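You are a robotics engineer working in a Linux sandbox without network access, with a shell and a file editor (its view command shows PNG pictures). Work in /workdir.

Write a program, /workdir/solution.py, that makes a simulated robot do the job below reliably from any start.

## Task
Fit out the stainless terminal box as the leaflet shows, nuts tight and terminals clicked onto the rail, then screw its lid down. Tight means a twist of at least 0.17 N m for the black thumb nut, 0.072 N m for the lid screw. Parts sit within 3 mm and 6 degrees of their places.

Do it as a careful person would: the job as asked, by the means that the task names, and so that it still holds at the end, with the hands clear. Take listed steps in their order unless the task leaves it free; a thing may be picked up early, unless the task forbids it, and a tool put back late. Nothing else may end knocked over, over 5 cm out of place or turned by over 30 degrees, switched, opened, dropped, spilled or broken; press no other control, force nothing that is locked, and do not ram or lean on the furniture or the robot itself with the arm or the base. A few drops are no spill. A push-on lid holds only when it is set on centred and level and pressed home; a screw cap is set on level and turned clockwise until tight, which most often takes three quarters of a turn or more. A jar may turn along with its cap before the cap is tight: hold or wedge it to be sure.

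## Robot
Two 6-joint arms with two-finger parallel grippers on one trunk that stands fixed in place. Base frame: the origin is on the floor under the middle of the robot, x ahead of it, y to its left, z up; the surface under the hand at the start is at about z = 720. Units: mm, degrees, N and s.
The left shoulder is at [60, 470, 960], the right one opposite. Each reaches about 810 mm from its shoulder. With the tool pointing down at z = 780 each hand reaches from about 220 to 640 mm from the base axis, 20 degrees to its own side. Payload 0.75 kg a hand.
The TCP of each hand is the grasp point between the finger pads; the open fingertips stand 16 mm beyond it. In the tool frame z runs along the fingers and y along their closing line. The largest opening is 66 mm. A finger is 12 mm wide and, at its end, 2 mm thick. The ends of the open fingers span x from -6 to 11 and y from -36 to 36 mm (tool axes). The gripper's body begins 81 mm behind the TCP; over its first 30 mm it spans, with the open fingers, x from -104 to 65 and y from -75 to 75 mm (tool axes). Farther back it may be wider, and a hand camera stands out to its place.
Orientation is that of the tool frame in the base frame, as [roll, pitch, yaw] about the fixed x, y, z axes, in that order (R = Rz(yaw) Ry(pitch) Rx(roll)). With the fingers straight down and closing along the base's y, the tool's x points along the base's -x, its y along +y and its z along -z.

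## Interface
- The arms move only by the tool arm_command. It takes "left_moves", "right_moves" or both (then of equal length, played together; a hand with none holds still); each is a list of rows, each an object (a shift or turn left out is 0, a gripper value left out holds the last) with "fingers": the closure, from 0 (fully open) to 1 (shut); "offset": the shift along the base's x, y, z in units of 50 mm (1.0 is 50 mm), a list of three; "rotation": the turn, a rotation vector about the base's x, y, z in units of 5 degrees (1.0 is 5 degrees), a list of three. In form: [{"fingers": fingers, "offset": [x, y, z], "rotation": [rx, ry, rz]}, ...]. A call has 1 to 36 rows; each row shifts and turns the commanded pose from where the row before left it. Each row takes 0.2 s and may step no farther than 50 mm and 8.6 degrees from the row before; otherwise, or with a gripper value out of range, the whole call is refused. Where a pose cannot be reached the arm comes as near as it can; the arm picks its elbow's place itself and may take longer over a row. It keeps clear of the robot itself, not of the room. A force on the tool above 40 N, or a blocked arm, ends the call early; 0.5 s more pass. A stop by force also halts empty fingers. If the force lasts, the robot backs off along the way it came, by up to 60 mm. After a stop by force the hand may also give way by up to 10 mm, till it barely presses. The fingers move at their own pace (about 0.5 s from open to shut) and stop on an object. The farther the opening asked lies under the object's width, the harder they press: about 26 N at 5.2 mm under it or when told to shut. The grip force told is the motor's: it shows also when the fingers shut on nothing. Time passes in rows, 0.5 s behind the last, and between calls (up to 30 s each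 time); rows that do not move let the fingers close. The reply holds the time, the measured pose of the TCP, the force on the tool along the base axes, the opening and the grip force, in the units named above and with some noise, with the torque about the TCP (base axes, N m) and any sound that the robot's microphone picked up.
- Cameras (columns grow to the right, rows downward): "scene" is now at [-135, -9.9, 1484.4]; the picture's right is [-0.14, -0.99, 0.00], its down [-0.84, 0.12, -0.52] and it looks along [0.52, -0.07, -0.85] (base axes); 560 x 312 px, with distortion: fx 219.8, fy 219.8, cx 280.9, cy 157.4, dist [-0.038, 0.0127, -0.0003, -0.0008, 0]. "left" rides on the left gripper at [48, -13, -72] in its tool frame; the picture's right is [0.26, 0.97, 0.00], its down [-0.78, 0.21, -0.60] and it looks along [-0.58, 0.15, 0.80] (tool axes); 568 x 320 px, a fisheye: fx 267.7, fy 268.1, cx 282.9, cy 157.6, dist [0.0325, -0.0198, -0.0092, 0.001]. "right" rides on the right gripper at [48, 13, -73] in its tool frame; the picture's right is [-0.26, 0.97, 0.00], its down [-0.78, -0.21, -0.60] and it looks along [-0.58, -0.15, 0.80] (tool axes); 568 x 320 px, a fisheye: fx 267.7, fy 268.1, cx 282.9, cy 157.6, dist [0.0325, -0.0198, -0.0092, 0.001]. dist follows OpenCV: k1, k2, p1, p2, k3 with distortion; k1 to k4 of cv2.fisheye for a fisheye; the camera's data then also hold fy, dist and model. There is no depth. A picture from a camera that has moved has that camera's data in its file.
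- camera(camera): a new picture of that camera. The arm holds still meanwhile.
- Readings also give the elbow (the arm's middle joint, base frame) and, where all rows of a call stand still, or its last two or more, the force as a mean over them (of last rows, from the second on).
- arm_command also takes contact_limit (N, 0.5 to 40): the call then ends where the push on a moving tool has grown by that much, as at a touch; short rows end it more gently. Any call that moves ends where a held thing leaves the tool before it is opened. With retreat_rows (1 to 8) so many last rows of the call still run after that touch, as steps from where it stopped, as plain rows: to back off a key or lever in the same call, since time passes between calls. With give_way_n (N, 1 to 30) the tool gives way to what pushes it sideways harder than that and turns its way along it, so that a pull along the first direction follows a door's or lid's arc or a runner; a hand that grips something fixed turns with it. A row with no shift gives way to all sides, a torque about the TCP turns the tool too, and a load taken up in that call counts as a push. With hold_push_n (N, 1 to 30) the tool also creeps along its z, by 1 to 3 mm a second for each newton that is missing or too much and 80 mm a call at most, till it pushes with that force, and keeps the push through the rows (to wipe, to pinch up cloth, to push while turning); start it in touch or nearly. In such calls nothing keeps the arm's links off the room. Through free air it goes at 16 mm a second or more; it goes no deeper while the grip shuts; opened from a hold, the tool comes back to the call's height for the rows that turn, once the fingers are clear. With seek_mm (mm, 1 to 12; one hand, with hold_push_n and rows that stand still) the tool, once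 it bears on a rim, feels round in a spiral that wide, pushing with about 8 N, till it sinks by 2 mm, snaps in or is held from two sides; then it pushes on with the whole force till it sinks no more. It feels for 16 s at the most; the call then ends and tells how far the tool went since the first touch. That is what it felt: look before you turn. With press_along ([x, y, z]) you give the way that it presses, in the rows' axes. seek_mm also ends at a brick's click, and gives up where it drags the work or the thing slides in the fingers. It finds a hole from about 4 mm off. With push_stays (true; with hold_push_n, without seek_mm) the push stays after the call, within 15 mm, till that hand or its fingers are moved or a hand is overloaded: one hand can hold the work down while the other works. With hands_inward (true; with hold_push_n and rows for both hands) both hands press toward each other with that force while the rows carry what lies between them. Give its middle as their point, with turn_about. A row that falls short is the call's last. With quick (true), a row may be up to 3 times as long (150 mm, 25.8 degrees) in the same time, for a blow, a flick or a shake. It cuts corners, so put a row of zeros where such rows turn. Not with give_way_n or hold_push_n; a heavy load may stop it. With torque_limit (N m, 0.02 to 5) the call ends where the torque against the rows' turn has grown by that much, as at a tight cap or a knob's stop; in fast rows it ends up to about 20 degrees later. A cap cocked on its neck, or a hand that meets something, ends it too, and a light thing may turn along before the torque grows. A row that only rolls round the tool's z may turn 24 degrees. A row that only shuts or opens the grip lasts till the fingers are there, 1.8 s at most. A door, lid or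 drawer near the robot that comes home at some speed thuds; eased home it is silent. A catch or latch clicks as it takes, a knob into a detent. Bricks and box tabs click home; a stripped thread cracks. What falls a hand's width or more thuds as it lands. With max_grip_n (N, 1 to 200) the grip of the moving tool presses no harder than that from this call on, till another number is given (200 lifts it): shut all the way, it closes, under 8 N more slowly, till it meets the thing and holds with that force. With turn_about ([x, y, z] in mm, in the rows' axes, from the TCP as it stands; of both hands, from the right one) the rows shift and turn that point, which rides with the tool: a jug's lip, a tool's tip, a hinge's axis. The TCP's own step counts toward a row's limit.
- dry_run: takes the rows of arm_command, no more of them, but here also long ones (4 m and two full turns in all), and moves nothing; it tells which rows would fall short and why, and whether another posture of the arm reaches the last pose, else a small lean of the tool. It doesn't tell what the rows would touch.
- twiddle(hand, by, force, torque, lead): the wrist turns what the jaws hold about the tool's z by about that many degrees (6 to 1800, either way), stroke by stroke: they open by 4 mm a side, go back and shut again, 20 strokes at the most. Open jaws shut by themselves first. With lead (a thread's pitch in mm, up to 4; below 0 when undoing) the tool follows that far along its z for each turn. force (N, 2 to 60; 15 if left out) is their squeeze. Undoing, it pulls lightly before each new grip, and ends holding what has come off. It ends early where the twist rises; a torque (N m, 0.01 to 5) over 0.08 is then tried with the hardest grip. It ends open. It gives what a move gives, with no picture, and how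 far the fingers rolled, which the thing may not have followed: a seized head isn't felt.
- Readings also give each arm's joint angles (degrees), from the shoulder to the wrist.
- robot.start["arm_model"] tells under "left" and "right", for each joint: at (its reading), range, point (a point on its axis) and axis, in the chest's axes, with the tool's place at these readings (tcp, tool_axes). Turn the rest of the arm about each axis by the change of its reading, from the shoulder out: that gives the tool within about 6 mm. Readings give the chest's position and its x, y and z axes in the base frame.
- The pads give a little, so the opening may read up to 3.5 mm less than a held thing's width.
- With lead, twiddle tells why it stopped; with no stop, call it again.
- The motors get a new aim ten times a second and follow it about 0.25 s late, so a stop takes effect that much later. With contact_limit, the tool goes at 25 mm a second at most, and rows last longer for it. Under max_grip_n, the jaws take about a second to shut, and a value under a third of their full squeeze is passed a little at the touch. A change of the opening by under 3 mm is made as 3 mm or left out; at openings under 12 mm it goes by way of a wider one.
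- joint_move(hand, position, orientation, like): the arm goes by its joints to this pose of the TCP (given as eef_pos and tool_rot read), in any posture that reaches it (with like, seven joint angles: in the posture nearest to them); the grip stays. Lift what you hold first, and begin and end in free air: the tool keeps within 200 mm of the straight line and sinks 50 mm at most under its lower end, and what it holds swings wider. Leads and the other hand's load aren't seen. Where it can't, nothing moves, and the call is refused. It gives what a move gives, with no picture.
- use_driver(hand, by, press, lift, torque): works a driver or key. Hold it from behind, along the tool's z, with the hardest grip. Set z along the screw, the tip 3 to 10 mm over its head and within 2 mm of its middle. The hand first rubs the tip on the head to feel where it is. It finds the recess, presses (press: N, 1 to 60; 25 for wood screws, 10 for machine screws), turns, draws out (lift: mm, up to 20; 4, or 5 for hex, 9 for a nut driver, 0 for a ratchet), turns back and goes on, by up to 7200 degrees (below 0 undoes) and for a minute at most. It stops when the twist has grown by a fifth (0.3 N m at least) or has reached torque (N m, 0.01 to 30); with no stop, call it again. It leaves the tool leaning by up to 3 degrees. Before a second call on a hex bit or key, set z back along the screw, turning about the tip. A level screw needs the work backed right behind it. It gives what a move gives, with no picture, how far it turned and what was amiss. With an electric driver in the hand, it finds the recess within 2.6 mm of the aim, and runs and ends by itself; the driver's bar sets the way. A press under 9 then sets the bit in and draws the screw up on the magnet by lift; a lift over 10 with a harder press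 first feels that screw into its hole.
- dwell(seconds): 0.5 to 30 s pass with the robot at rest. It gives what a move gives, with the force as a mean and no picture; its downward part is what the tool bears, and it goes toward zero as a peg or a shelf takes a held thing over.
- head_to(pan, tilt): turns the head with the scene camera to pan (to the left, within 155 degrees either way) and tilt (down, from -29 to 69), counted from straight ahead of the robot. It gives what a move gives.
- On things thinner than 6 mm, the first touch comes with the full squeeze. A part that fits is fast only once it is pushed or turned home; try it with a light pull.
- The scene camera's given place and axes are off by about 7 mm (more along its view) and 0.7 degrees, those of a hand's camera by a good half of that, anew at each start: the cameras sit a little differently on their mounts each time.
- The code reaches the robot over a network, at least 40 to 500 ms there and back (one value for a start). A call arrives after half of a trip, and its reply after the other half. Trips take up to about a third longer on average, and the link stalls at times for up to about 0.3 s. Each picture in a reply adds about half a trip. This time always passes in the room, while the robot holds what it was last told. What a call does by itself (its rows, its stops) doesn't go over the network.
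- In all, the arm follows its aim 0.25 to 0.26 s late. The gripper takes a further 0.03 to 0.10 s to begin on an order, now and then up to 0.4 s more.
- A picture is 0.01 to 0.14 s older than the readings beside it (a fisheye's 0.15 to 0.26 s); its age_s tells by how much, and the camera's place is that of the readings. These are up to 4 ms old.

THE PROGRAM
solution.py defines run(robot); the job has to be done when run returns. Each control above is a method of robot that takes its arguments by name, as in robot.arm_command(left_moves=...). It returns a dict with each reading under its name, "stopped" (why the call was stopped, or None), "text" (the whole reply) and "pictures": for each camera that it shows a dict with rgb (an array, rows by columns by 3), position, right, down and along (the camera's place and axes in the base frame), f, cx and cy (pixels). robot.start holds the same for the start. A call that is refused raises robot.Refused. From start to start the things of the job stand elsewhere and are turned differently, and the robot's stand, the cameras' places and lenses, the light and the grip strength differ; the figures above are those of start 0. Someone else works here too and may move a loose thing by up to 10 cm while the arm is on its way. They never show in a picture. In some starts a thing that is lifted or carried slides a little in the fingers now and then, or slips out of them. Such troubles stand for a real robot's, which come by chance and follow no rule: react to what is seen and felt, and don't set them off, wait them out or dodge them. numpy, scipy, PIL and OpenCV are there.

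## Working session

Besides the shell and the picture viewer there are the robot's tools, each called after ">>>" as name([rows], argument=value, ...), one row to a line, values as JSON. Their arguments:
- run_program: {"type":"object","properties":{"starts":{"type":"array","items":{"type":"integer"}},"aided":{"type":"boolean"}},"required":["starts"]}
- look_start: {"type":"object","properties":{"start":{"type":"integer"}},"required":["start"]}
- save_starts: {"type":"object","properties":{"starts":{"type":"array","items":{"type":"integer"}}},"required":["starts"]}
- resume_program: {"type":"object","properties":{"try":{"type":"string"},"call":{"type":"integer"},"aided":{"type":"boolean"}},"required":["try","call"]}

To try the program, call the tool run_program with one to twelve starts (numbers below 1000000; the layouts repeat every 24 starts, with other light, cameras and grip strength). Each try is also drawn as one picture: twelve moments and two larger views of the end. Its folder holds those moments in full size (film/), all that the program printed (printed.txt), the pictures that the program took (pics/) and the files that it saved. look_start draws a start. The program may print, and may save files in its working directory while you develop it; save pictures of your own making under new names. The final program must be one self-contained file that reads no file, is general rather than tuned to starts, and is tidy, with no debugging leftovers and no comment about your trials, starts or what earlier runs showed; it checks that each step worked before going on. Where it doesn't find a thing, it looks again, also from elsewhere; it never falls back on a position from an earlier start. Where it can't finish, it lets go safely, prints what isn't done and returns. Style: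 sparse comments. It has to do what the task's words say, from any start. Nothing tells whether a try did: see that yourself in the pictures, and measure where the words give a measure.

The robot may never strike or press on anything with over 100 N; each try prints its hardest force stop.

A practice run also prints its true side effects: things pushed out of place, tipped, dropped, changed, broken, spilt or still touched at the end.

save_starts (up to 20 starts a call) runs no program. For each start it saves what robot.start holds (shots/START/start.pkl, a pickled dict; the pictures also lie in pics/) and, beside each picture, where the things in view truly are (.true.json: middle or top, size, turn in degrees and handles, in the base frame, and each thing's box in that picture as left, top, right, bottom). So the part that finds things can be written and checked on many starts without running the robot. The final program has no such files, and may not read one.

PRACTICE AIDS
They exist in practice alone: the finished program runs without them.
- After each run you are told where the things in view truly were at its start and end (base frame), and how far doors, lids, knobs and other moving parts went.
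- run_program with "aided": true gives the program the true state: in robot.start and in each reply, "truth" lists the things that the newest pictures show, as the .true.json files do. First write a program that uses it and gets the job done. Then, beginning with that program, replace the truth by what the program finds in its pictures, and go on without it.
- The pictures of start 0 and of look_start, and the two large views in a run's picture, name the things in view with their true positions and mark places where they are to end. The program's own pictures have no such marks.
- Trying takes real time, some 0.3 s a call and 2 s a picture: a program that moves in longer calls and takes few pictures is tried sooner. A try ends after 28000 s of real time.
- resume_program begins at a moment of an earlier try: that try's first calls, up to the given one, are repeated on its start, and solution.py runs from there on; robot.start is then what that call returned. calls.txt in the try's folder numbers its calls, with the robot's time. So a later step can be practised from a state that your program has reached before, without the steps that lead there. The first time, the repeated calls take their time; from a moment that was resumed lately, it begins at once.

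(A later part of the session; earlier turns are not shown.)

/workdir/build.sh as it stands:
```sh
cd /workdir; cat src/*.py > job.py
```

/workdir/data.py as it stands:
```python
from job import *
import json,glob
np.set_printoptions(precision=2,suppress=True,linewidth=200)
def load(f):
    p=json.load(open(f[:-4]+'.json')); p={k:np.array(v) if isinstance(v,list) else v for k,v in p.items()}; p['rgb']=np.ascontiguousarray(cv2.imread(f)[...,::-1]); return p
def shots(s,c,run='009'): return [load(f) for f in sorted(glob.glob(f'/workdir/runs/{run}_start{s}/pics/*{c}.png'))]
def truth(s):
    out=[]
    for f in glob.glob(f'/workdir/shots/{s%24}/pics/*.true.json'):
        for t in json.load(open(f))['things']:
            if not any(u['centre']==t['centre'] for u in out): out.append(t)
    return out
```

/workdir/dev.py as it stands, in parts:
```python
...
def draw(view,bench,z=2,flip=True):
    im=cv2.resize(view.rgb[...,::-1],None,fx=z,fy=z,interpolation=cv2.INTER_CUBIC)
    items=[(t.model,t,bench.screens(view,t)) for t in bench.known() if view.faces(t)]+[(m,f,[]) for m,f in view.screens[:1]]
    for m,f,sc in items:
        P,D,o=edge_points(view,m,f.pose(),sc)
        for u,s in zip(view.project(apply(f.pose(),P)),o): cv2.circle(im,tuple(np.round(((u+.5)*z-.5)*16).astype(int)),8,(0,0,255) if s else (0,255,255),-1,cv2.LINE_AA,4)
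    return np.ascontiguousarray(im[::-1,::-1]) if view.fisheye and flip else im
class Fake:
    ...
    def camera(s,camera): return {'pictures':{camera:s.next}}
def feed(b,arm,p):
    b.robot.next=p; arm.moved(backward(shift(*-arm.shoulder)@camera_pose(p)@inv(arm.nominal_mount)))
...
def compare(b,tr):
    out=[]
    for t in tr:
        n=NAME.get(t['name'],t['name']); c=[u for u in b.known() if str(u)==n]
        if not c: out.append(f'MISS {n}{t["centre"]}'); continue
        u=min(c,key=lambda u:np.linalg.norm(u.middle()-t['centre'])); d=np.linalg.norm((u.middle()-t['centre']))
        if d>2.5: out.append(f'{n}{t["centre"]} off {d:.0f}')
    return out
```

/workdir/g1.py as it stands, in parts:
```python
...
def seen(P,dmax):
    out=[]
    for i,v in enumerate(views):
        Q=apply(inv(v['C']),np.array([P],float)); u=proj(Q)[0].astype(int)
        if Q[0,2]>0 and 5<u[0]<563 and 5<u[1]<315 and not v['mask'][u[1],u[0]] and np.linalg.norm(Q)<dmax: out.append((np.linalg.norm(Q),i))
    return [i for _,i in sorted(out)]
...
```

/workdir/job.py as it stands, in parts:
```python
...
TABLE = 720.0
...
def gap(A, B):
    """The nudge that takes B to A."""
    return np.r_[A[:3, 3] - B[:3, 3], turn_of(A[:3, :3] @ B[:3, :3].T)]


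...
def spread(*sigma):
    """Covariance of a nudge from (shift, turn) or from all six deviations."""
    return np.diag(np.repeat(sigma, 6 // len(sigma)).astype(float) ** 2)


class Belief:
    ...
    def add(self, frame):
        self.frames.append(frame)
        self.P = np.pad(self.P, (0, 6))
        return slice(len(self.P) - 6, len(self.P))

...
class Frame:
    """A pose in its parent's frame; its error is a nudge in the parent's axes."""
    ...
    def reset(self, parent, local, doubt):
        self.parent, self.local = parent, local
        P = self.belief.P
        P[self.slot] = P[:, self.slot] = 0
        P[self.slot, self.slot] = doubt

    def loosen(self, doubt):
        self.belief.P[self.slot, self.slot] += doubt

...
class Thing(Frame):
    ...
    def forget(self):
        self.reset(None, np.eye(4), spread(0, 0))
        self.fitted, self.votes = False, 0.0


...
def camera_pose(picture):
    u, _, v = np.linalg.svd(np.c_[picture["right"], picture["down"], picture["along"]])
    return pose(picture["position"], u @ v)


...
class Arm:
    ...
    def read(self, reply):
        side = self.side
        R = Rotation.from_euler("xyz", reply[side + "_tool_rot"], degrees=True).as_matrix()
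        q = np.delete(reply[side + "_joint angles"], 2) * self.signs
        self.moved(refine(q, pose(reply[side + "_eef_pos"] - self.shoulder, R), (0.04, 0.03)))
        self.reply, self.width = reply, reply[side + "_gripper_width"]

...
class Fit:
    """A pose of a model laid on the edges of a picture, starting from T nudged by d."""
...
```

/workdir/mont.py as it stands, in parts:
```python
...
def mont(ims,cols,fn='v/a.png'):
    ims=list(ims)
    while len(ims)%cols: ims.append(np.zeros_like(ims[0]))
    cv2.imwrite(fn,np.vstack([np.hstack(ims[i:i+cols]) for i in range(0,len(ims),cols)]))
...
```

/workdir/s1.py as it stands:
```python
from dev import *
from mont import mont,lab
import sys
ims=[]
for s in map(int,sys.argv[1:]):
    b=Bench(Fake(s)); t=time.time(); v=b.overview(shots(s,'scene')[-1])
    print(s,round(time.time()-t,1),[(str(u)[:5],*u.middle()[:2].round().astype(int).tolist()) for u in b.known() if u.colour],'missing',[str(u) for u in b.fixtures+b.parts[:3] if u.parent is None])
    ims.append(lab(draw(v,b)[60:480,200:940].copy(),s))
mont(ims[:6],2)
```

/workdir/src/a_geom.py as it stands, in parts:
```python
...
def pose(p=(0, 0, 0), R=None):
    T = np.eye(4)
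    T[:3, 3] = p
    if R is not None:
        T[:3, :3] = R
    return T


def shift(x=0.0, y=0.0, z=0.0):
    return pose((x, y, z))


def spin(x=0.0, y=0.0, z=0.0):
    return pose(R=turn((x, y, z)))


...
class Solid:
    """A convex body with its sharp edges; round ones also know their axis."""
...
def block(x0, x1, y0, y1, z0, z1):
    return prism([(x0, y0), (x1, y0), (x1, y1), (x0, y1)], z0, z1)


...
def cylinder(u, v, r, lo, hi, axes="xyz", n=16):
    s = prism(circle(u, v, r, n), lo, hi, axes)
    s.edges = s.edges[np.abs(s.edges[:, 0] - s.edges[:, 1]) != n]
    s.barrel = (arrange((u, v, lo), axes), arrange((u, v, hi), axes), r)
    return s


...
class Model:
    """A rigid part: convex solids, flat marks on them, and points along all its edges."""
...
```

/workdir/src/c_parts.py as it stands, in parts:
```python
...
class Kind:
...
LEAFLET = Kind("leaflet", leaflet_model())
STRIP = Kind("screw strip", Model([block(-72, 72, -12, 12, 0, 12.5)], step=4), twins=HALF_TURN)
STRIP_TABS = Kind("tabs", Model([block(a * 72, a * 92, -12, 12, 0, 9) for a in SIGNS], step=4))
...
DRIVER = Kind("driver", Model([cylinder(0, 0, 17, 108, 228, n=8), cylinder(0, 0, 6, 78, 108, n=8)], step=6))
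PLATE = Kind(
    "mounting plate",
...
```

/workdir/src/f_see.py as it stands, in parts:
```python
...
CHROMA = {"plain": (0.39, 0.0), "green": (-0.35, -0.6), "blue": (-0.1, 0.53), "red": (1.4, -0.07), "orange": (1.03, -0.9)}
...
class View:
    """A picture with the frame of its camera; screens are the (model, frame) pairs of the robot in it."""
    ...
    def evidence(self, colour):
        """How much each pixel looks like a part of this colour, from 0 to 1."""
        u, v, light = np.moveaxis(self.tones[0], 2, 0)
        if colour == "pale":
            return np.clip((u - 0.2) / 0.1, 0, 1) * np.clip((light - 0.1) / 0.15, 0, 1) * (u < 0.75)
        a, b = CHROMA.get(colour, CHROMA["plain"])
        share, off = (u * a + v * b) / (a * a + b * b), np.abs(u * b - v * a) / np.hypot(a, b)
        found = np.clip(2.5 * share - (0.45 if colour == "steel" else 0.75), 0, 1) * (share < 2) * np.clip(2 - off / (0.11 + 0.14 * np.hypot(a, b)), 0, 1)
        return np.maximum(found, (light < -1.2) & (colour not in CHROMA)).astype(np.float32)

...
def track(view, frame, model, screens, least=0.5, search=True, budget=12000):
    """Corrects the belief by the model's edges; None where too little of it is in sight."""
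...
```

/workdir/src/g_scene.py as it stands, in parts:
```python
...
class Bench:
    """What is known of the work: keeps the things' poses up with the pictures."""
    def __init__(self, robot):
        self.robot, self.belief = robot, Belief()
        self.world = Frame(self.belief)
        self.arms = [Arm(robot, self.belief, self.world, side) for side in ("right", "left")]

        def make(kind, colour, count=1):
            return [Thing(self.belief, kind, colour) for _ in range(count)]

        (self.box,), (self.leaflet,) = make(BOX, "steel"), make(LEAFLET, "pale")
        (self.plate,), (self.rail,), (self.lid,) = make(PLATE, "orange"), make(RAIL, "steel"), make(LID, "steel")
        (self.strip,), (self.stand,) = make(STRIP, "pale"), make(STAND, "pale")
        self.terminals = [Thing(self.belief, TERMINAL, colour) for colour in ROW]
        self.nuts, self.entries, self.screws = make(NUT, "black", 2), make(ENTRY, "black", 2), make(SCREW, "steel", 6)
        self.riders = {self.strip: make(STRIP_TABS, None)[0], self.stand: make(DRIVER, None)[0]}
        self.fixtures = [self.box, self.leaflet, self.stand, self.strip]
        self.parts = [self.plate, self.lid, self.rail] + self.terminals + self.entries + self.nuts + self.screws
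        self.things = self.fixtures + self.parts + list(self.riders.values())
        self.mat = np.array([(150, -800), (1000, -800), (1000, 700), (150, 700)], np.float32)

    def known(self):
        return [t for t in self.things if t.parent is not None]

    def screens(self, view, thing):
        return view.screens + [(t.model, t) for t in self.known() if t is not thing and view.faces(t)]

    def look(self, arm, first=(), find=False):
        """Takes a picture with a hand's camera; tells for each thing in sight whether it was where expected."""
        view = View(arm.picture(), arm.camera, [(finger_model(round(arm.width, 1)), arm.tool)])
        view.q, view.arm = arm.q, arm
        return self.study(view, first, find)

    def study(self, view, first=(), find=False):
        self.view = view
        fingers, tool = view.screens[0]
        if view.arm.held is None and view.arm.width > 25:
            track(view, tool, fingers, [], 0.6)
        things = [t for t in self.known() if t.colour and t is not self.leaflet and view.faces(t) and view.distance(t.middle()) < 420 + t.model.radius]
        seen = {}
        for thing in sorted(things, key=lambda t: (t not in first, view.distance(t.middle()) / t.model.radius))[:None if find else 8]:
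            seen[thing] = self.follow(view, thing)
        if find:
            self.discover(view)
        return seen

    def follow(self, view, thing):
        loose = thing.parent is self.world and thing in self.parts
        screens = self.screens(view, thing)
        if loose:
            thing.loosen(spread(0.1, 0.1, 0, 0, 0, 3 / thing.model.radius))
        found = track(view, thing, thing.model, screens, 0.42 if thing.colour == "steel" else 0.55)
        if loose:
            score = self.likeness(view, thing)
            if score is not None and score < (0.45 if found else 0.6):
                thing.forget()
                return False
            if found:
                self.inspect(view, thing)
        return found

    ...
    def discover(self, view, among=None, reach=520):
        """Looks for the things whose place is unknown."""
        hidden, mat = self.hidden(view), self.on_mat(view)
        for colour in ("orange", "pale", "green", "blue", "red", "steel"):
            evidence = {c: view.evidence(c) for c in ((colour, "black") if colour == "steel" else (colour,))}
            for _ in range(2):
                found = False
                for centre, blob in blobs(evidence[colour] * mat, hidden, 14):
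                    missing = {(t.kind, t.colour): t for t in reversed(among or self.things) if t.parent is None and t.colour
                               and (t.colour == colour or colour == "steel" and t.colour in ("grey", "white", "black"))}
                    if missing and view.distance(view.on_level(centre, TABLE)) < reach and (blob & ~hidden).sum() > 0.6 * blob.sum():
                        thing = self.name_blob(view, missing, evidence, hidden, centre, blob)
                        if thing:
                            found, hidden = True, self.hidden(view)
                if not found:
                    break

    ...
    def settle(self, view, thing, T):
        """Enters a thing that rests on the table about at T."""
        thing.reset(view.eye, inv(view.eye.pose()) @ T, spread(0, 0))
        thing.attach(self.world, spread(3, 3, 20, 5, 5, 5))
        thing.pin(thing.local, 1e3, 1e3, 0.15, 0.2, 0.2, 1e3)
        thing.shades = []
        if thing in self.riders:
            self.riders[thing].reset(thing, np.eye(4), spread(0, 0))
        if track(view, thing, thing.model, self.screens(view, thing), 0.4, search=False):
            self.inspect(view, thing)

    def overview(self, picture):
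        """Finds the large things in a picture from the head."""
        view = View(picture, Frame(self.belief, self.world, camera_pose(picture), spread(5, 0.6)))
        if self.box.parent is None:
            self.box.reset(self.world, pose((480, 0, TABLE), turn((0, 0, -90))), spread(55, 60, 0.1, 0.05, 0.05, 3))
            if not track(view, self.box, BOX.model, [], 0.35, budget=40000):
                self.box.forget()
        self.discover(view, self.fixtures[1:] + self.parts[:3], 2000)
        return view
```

View /workdir/v/a.png

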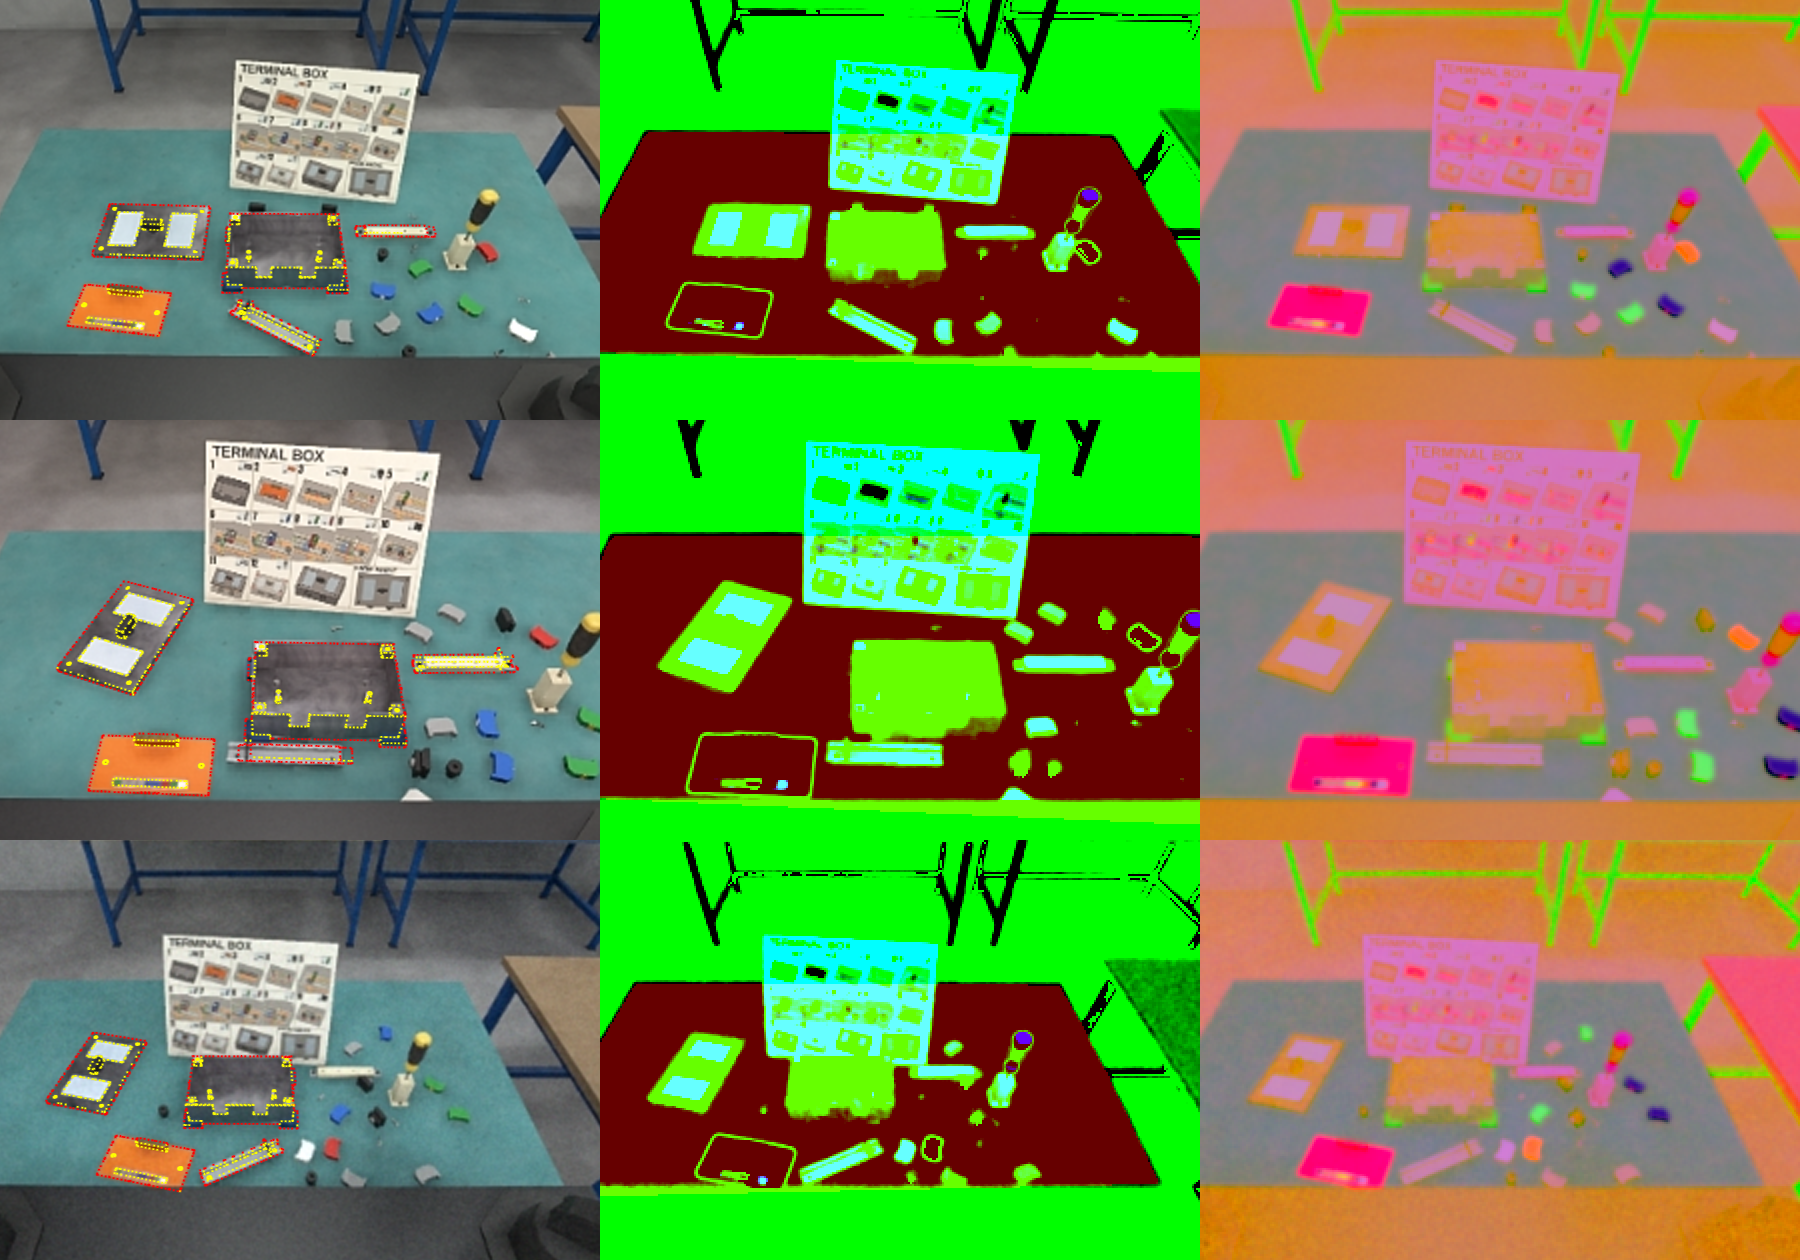

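```bash
cd /workdir; python3 - <<'E'
def sub(f,*pairs):
    s=open(f).read()
    for a,b in zip(pairs[::2],pairs[1::2]):
        assert s.count(a)>=1,(f,a); s=s.replace(a,b)
    open(f,'w').write(s)
open('ed.py','w').write('''def sub(f,*pairs):
    f='/workdir/'+f; s=open(f).read()
    for a,b in zip(pairs[::2],pairs[1::2]):
        assert s.count(a)==1,(f,s.count(a),a); s=s.replace(a,b)
    open(f,'w').write(s)
def cut(f,a,b,new):
    f='/workdir/'+f; s=open(f).read(); assert s.count(a)==1,(f,s.count(a),a); i=s.index(a); j=s.index(b,i+1) if b else len(s)
    open(f,'w').write(s[:i]+new+s[j:])
''')
from ed import *
cut('src/c_parts.py','STRIP = Kind','PLATE = Kind','''STRIP = Kind("screw strip", Model([block(-72, 72, -12, 12, 0, 12.5), Solid(block(-92, 92, -11, 11, 0, 7).points)], step=4))
STAND = Kind("driver stand", Model([block(-16, 16, -16, 16, 6, 78), block(-25, 25, -17, 17, 0, 6), Solid(cylinder(0, 0, 5, 78, 108, n=8).points),
                                    Solid(cylinder(0, 0, 17, 108, 228, n=8).points)], step=4))
''')
sub('src/g_scene.py','''        self.riders = {self.strip: make(STRIP_TABS, None)[0], self.stand: make(DRIVER, None)[0]}
''','',' + list(self.riders.values())','','''        self.mat = np.array([(150, -800), (1000, -800), (1000, 700), (150, 700)], np.float32)
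''','','''        if thing in self.riders:
            self.riders[thing].reset(thing, np.eye(4), spread(0, 0))
''','','("orange", "pale", "green"','("orange", "green"','if t.colour and t is not self.leaflet','if t is not self.leaflet','t.parent is None and t.colour\n','t.parent is None\n','among or self.things','among or self.parts')
cut('src/g_scene.py','    def overview',None,'''    def overview(self, picture, widen=1.0):
        """Finds the large things in a picture from the head: the box, its neighbours, then the loose ones."""
        view = View(picture, Frame(self.belief, self.world, camera_pose(picture), spread(5, 0.6)))
        areas = [(self.box, (480, 0), -90, (55, 60, 3)), (self.leaflet, (220, 0), 0, (28, 45, 6)),
                 (self.strip, (80, -265), -90, (10, 10, 2)), (self.stand, (0, -385), 0, (10, 10, 2))]
        for thing, place, yaw, size in areas:
            if thing.parent is None and (thing is self.box or self.box.parent):
                x, y = np.add(place, 0 if thing is self.box else self.box.pose()[:2, 3])
                a, b, c = np.multiply(size, widen)
                thing.reset(self.world, shift(x, y, TABLE) @ spin(z=yaw), spread(a, b, 0.1, 0.05, 0.05, c))
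                if not track(view, thing, thing.model, self.screens(view, thing), 0.35, budget=40000):
                    thing.forget()
        self.discover(view, self.parts[:3], 2000)
        return view
''')
cut('src/f_see.py','        if colour == "pale":','        a, b = CHROMA','')
E
sh build.sh; timeout 300 python3 s1.py 0 1 2 3 4 5 6 7 9 10 11
cat > s2.py <<'E'
from dev import *
from mont import mont,lab
import sys
for s in map(int,sys.argv[1:]):
    ims=[]
    b=Bench(Fake(s)); t=time.time(); b.overview(shots(s,'scene')[-1])
    for arm in b.arms:
        for p in shots(s,arm.side)[1:]:
            feed(b,arm,p); t1=time.time(); seen=b.look(arm,[b.box],True)
            if len(sys.argv)==2: print(round(time.time()-t1,1),{str(k)[:6]:v for k,v in seen.items() if v is not None},len(b.known())); ims.append(draw(b.view,b,1))
        print(arm.joints.offset,gap(arm.camera.local,arm.nominal_mount))
    print(s,round(time.time()-t,1),'missing',[str(u) for u in b.things if u.parent is None],compare(b,truth(s)),[np.round(np.mean(t.shades),2).item() for t in b.terminals if t.shades])
if ims: mont(ims[:12],3)
E
timeout 300 python3 s2.py 0
```

```text
0 2.4 [('box', 476, -40), ('leafl', 782, -134), ('drive', 477, -423), ('screw', 561, -316), ('mount', 344, 300), ('lid', 558, 264), ('rail', 301, -18)] missing []
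1 2.9 [('box', 456, -101), ('leafl', 693, -135), ('drive', 456, -486), ('screw', 536, -367), ('mount', 397, 303), ('lid', 625, 275), ('rail', 276, 66)] missing []
2 3.0 [('box', 403, -98), ('leafl', 723, -98), ('drive', 403, -482), ('screw', 484, -364), ('mount', 281, 184), ('lid', 562, 268), ('rail', 296, -28)] missing []
3 2.1 [('box', 470, 54), ('leafl', 811, 44), ('drive', 472, -333), ('screw', 554, -198), ('mount', 339, 430), ('lid', 537, 377), ('rail', 282, 205)] missing []
4 1.9 [('box', 474, 40), ('leafl', 698, 20), ('drive', 470, -345), ('screw', 557, -204), ('mount', 297, 246), ('lid', 566, 416), ('rail', 293, 35)] missing []
5 1.6 [('box', 515, 37), ('leafl', 816, -19), ('drive', 513, -348), ('screw', 601, -207), ('mount', 369, 353), ('lid', 581, 416), ('rail', 341, 134)] missing []
6 1.9 [('box', 466, 56), ('leafl', 793, 20), ('drive', 465, -329), ('screw', 548, -208), ('mount', 299, 346), ('lid', 501, 382), ('rail', 245, 103)] missing []
7 2.4 [('box', 462, 46), ('leafl', 791, 33), ('drive', 464, -341), ('screw', 544, -204), ('mount', 301, 342), ('lid', 490, 364), ('rail', 290, 98)] missing []
9 2.0 [('box', 465, -41), ('leafl', 796, -18), ('drive', 467, -427), ('screw', 548, -306), ('mount', 331, 227), ('lid', 586, 354), ('rail', 279, 11)] missing []
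10 2.4 [('box', 470, 44), ('leafl', 809, 10), ('drive', 468, -342), ('screw', 551, -202), ('mount', 373, 314), ('lid', 631, 416), ('rail', 320, 96)] missing []
11 1.6 [('box', 472, 1), ('leafl', 761, -8), ('drive', 473, -384), ('screw', 559, -264), ('mount', 315, 352), ('lid', 593, 418), ('rail', 286, 125)] missing []
6.4 {'box': True, 'driver': True, 'lid': True, 'rail': True, 'screw ': True} 16
1.8 {'box': True, 'rail': True, 'screw ': True, 'cable ': True, 'thumb ': True, 'lid sc': True} 18
2.9 {'box': True, 'driver': True, 'rail': True, 'screw ': True, 'grey t': True, 'blue t': True, 'green ': True, 'thumb ': True, 'lid sc': True} 21
1.9 {'driver': True, 'screw ': True, 'white ': True, 'grey t': True, 'green ': True, 'blue t': True, 'lid sc': True} 23
0.8 {'box': True, 'driver': True, 'screw ': True, 'green ': True, 'red te': True, 'thumb ': True, 'lid sc': True} 24
0.3 {'box': True, 'screw ': True, 'red te': True, 'lid sc': True} 24
0.4 {'box': True, 'lid': True, 'cable ': True, 'lid sc': True} 24
0.6 {'box': True, 'rail': True, 'lid': True, 'mounti': True, 'screw ': True, 'grey t': True, 'blue t': True, 'thumb ': True} 24
[-1.11 -0.22  0.25  3.93 -0.28 -3.35] [ 0.05  2.33 -1.97  0.04  0.32  0.58]
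0.9 {'box': True, 'lid': True, 'mounti': True, 'rail': True, 'cable ': True} 24
0.4 {'box': True, 'lid': True, 'rail': True, 'cable ': True} 24
0.4 {'box': True, 'lid': True, 'mounti': True, 'rail': True} 24
0.3 {'box': True, 'lid': True} 24
0.3 {'box': True, 'lid': True, 'cable ': True} 24
0.5 {'box': True, 'lid': True, 'mounti': True, 'rail': True, 'grey t': True} 24
[ 1.   -0.03 -0.21 -2.66  1.34 -3.31] [ 0.    0.31 -3.96 -0.45 -0.16 -0.22]
0 24.6 missing ['thumb nut', 'lid screw'] ['mounting plate[332.0, 290.0, 730.0] off 4', 'cable entry[613.0, 12.0, 737.0] off 3', 'cable entry[597.0, -160.0, 737.0] off 3', 'lid[546.0, 254.0, 738.0] off 4', 'thumb nut[231.0, -281.0, 734.0] off 239', 'red terminal[488.0, -517.0, 726.0] off 3'] [0.27000001072883606, 0.03999999910593033, 0.15000000596046448, 0.6100000143051147]
```

View /workdir/v/a.png

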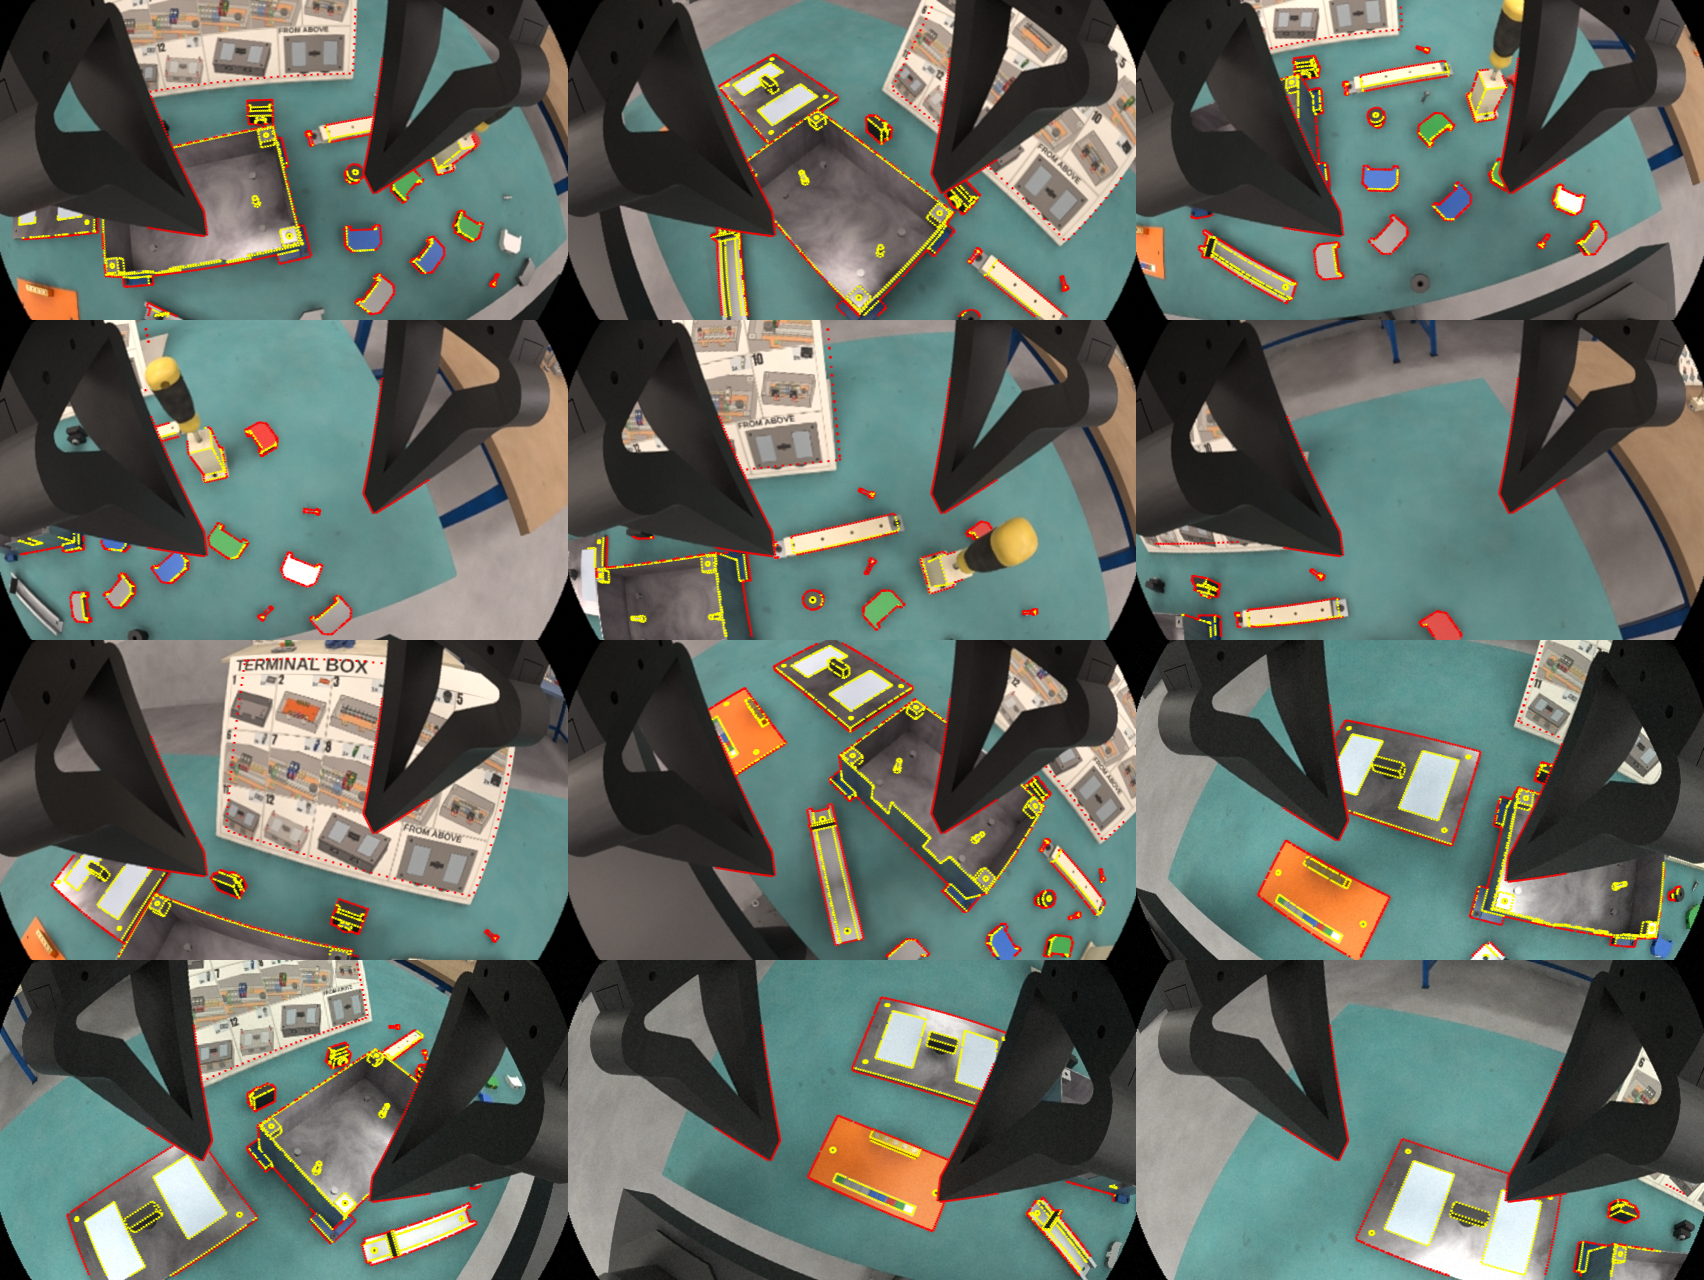

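```bash
cd /workdir; python3 - <<'E'
from ed import *
sub('src/g_scene.py','''                if not track(view, thing, thing.model, self.screens(view, thing), 0.35, budget=40000):
                    thing.forget()
''','''                if not track(blank if thing is self.leaflet else view, thing, thing.model, self.screens(view, thing), 0.35, budget=40000):
                    thing.forget()
                elif thing in (self.strip, self.stand):
                    thing.loosen(spread(6, 6, 0, 0, 0, 2))
''','''        areas = [''','''        blank = View({**picture, "rgb": cv2.morphologyEx(view.rgb, cv2.MORPH_CLOSE, np.ones((13, 13), np.uint8))}, view.eye)
        areas = [''','''        if loose:
            thing.loosen(spread(0.1, 0.1, 0, 0, 0, 3 / thing.model.radius))
''','''        if loose:
            thing.loosen(spread(0.1, 0.1, 0, 0, 0, 3 / thing.model.radius))
        elif thing in (self.strip, self.stand):
            thing.loosen(spread(0.7, 0.7, 0.2, 0, 0, 0.3))
''')
sub('dev.py',"if d>2.5","if d>5")
sub('s2.py',"[np.round(np.mean(t.shades),2).item() for t in b.terminals if t.shades])","np.array([np.mean(t.shades) for t in b.terminals if t.shades]),b.leaflet.pose()[:2,3].round())","        print(arm.joints.offset,gap(arm.camera.local,arm.nominal_mount))\n","")
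E
sh build.sh; export OMP_NUM_THREADS=1; timeout 500 python3 s2.py 0 1 2 3 4 5 > /tmp/a & timeout 500 python3 s2.py 6 7 9 10 11; wait; cat /tmp/a
```

```text
6 40.5 missing ['thumb nut', 'lid screw', 'lid screw'] ['cable entry[528.0, -357.0, 737.0] off 14', 'thumb nut[232.0, -248.0, 734.0] off 326', 'grey terminal[381.0, -251.0, 726.0] off 13', 'grey terminal[609.0, -134.0, 726.0] off 22', 'grey terminal[238.0, -53.0, 726.0] off 247', 'blue terminal[380.0, -346.0, 726.0] off 12', 'red terminal[437.0, -439.0, 726.0] off 14', 'green terminal[268.0, -415.0, 726.0] off 12'] [0.25 0.25 0.47 0.61] [698.  35.]
7 25.9 missing ['lid screw', 'lid screw'] ['red terminal[223.0, -141.0, 726.0] off 22'] [0.29 0.22 0.18 0.61] [700.  46.]
9 27.7 missing ['lid screw', 'lid screw', 'lid screw'] ['rail[279.0, 3.0, 737.0] off 5', 'cable entry[469.0, -242.0, 737.0] off 7', 'cable entry[342.0, -57.0, 737.0] off 6', 'thumb nut[238.0, -223.0, 734.0] off 8', 'thumb nut[275.0, -157.0, 734.0] off 7', 'green terminal[465.0, -314.0, 726.0] off 8', 'grey terminal[373.0, -431.0, 726.0] off 10', 'grey terminal[381.0, -620.0, 726.0] off 12', 'grey terminal[518.0, -538.0, 726.0] off 11', 'blue terminal[398.0, -541.0, 726.0] off 10', 'blue terminal[626.0, -347.0, 726.0] off 9', 'red terminal[353.0, -355.0, 726.0] off 9', 'green terminal[265.0, -294.0, 726.0] off 19', 'white terminal[342.0, -244.0, 726.0] off 7'] [0.27 0.21 0.23 0.6 ] [692. -26.]
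10 20.2 missing ['thumb nut', 'lid screw', 'lid screw'] ['mounting plate[365.0, 317.0, 730.0] off 6', 'rail[314.0, 101.0, 737.0] off 6', 'lid[620.0, 422.0, 738.0] off 7', 'thumb nut[243.0, -186.0, 734.0] off 175'] [0.29 0.19 0.19 0.58] [701.  16.]
11 27.6 missing ['lid screw'] ['thumb nut[345.0, -431.0, 734.0] off 6', 'green terminal[310.0, -366.0, 726.0] off 6'] [0.32 0.26 0.26 0.57] [656.   4.]
0 21.1 missing ['thumb nut', 'lid screw', 'lid screw'] ['thumb nut[231.0, -281.0, 734.0] off 237'] [0.27 0.04 0.15 0.61] [ 676. -122.]
1 25.3 missing ['lid screw', 'lid screw'] ['mounting plate[406.0, 303.0, 730.0] off 12', 'rail[285.0, 67.0, 737.0] off 8', 'cable entry[597.0, -536.0, 737.0] off 7', 'cable entry[472.0, -371.0, 737.0] off 8', 'lid[635.0, 275.0, 738.0] off 12', 'thumb nut[316.0, -240.0, 734.0] off 8', 'thumb nut[355.0, -139.0, 734.0] off 10', 'green terminal[483.0, -568.0, 726.0] off 6', 'grey terminal[310.0, -369.0, 726.0] off 7', 'grey terminal[279.0, -445.0, 726.0] off 7', 'grey terminal[386.0, -360.0, 726.0] off 7', 'blue terminal[262.0, -135.0, 726.0] off 9', 'blue terminal[331.0, -598.0, 726.0] off 6', 'red terminal[464.0, -287.0, 726.0] off 8', 'green terminal[255.0, -279.0, 726.0] off 8', 'white terminal[710.0, -394.0, 726.0] off 8'] [0.28 0.29 0.29 0.57] [ 613. -124.]
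2 26.9 missing ['white terminal', 'cable entry', 'lid screw', 'lid screw', 'lid screw'] ['cable entry[599.0, -470.0, 737.0] off 6', 'cable entry[287.0, -244.0, 737.0] off 382', 'lid[571.0, 264.0, 738.0] off 9', 'thumb nut[275.0, -296.0, 734.0] off 6', 'thumb nut[240.0, -568.0, 734.0] off 274', 'green terminal[373.0, -559.0, 726.0] off 6', 'grey terminal[573.0, -295.0, 726.0] off 5', 'grey terminal[624.0, -370.0, 726.0] off 6', 'blue terminal[284.0, -378.0, 726.0] off 6', 'blue terminal[366.0, -375.0, 726.0] off 5', 'red terminal[561.0, -533.0, 726.0] off 7', 'green terminal[283.0, -507.0, 726.0] off 7', 'MISS white terminal[220.0, -235.0, 726.0]'] [0.28 0.2  0.19 0.43] [654. -81.]
3 41.0 missing ['green terminal', 'lid screw', 'lid screw', 'lid screw', 'lid screw'] ['mounting plate[331.0, 423.0, 730.0] off 8', 'cable entry[247.0, -92.0, 737.0] off 6', 'lid[529.0, 371.0, 738.0] off 10', 'thumb nut[358.0, -75.0, 734.0] off 5', 'thumb nut[354.0, -193.0, 734.0] off 19', 'green terminal[625.0, -268.0, 726.0] off 23', 'grey terminal[472.0, -266.0, 726.0] off 23', 'grey terminal[392.0, -258.0, 726.0] off 20', 'grey terminal[621.0, -137.0, 726.0] off 28', 'blue terminal[345.0, 3.0, 726.0] off 7', 'blue terminal[466.0, -149.0, 726.0] off 23', 'red terminal[578.0, -388.0, 726.0] off 12', 'green terminal[529.0, -297.0, 736.0] off 79', 'white terminal[265.0, -227.0, 726.0] off 15'] [0.26 0.27 0.21 0.66] [706.  28.]
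4 25.6 missing ['lid screw'] ['white terminal[311.0, -95.0, 726.0] off 19'] [0.19 0.28 0.29 0.61] [608.  38.]
5 23.1 missing ['lid screw', 'lid screw'] [] [0.27 0.19 0.2  0.57] [734.  -9.]
```

```bash
cd /workdir; cat >> dev.py <<'E'
import job
FITS=[]
_obs=job.Fit.__init__
def _fit(s,view,T,points,*a,**k):
    _obs(s,view,T,points,*a,**k); FITS.append((s.quality,s.oddness,len(points[0]),s.d))
job.Fit.__init__=_fit
_track=job.track
TRACKS=[]
def _tr(view,frame,model,*a,**k):
    FITS.clear(); r=_track(view,frame,model,*a,**k)
    if FITS:
        f=max(FITS,key=lambda f:f[0]-.004*f[1]); TRACKS.append(f"{str(frame)[:5] if hasattr(frame,'kind') else 'fing'}{'' if r else '!'} {f[0]:.2f}/{f[1]:.0f}/{f[2]}")
    FITS.clear(); return r
job.track=_tr
def tracks():
    s=' '.join(TRACKS); TRACKS.clear(); return s
E
sed -i 's/{str(k)\[:6\]:v for k,v in seen.items() if v is not None}/tracks()[:260]/' s2.py; export OMP_NUM_THREADS=1; timeout 500 python3 s2.py 3
```

```text
10.3 box 0.89/3/324 leafl 0.97/13/125 screw 1.00/6/41 drive 0.75/3/58 mount 0.94/1/182 rail 0.92/0/156 lid 0.93/0/249 fing 0.99/10/170 box 0.45/8/401 drive! 0.33/12/105 screw 0.82/12/126 green 0.78/12/89 blue  0.82/1/85 red t 0.58/4/81 grey  0.69/0/103 grey  0.80/1 15
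6.3 fing 0.87/2/170 box! 0.24/11/456 screw 0.82/1/125 blue  0.74/15/84 grey  0.84/6/51 grey  0.63/14/95 green 0.81/17/101 red t! 0.39/2/71 cable 0.75/1/169 thumb 0.90/1/72 lid s 0.81/1/34 18
4.4 fing 1.00/1/170 drive! 0.50/10/111 screw 0.97/5/66 grey  0.78/23/86 grey  0.77/5/100 thumb! 0.28/0/55 lid s! 0.38/3/35 blue  0.87/0/84 white 0.89/3/89 cable 0.71/1/132 thumb 0.88/0/52 20
0.5 fing 0.99/1/170 grey ! 0.16/7/19 20
2.0 fing 0.99/2/170 box 0.65/5/183 drive 0.76/11/18 screw! 0.18/3/93 grey ! 0.13/1/85 red t! 0.14/2/87 green! 0.06/0/59 blue ! 0.19/0/81 blue  0.91/1/89 20
1.4 fing 0.98/1/170 screw! 0.37/16/69 red t! 0.12/5/105 green! 0.07/0/89 green 0.90/0/70 red t 0.94/1/112 20
0.9 fing 0.99/1/170 box! 0.39/12/342 grey ! 0.33/8/114 green! 0.07/0/100 red t! 0.03/0/40 green 0.88/10/102 20
4.4 fing 0.97/1/170 box! 0.11/3/893 drive! 0.16/11/132 screw 0.99/7/96 cable! 0.20/1/105 blue ! 0.26/1/94 blue ! 0.03/2/108 grey ! 0.30/4/78 grey  0.75/21/97 thumb! 0.31/3/65 thumb 0.82/15/72 lid s! 0.24/1/22 blue  0.84/2/111 cable 0.61/1/100 thumb 0.75/2/68 20
1.6 fing 0.99/4/170 box! 0.41/3/654 lid 0.99/11/268 rail 0.93/2/163 mount 0.97/4/317 screw! 0.40/10/54 lid s! 0.07/0/16 19
1.8 fing 0.96/0/168 box 0.56/17/500 lid 0.99/3/176 blue  0.59/3/103 cable! 0.29/0/85 cable! 0.19/9/97 cable 0.88/2/101 19
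1.1 fing 1.00/0/168 box 0.92/8/176 lid 0.97/6/528 mount 0.96/4/324 rail 0.93/3/311 cable! 0.26/2/108 cable 0.95/0/124 19
0.6 fing 0.97/0/168 box 0.83/2/235 lid 0.97/3/424 lid s 0.75/1/35 20
0.5 fing 0.99/0/169 box 0.75/5/176 lid 1.00/0/108 drive 0.85/4/57 screw! 0.35/10/109 lid s 0.62/3/27 20
1.9 fing 0.99/0/169 box 0.78/13/770 lid 0.95/4/383 drive 0.81/2/109 cable 0.92/1/109 blue ! 0.47/0/97 thumb! 0.31/2/76 thumb 0.91/0/75 lid s 0.66/1/38 21
3 43.6 missing ['green terminal', 'lid screw', 'lid screw', 'lid screw', 'lid screw'] ['mounting plate[331.0, 423.0, 730.0] off 8', 'cable entry[247.0, -92.0, 737.0] off 6', 'lid[529.0, 371.0, 738.0] off 10', 'thumb nut[358.0, -75.0, 734.0] off 5', 'thumb nut[354.0, -193.0, 734.0] off 19', 'green terminal[625.0, -268.0, 726.0] off 23', 'grey terminal[472.0, -266.0, 726.0] off 23', 'grey terminal[392.0, -258.0, 726.0] off 20', 'grey terminal[621.0, -137.0, 726.0] off 28', 'blue terminal[345.0, 3.0, 726.0] off 7', 'blue terminal[466.0, -149.0, 726.0] off 23', 'red terminal[578.0, -388.0, 726.0] off 12', 'green terminal[529.0, -297.0, 736.0] off 79', 'white terminal[265.0, -227.0, 726.0] off 15'] [0.26 0.27 0.21 0.66] [706.  28.]
```

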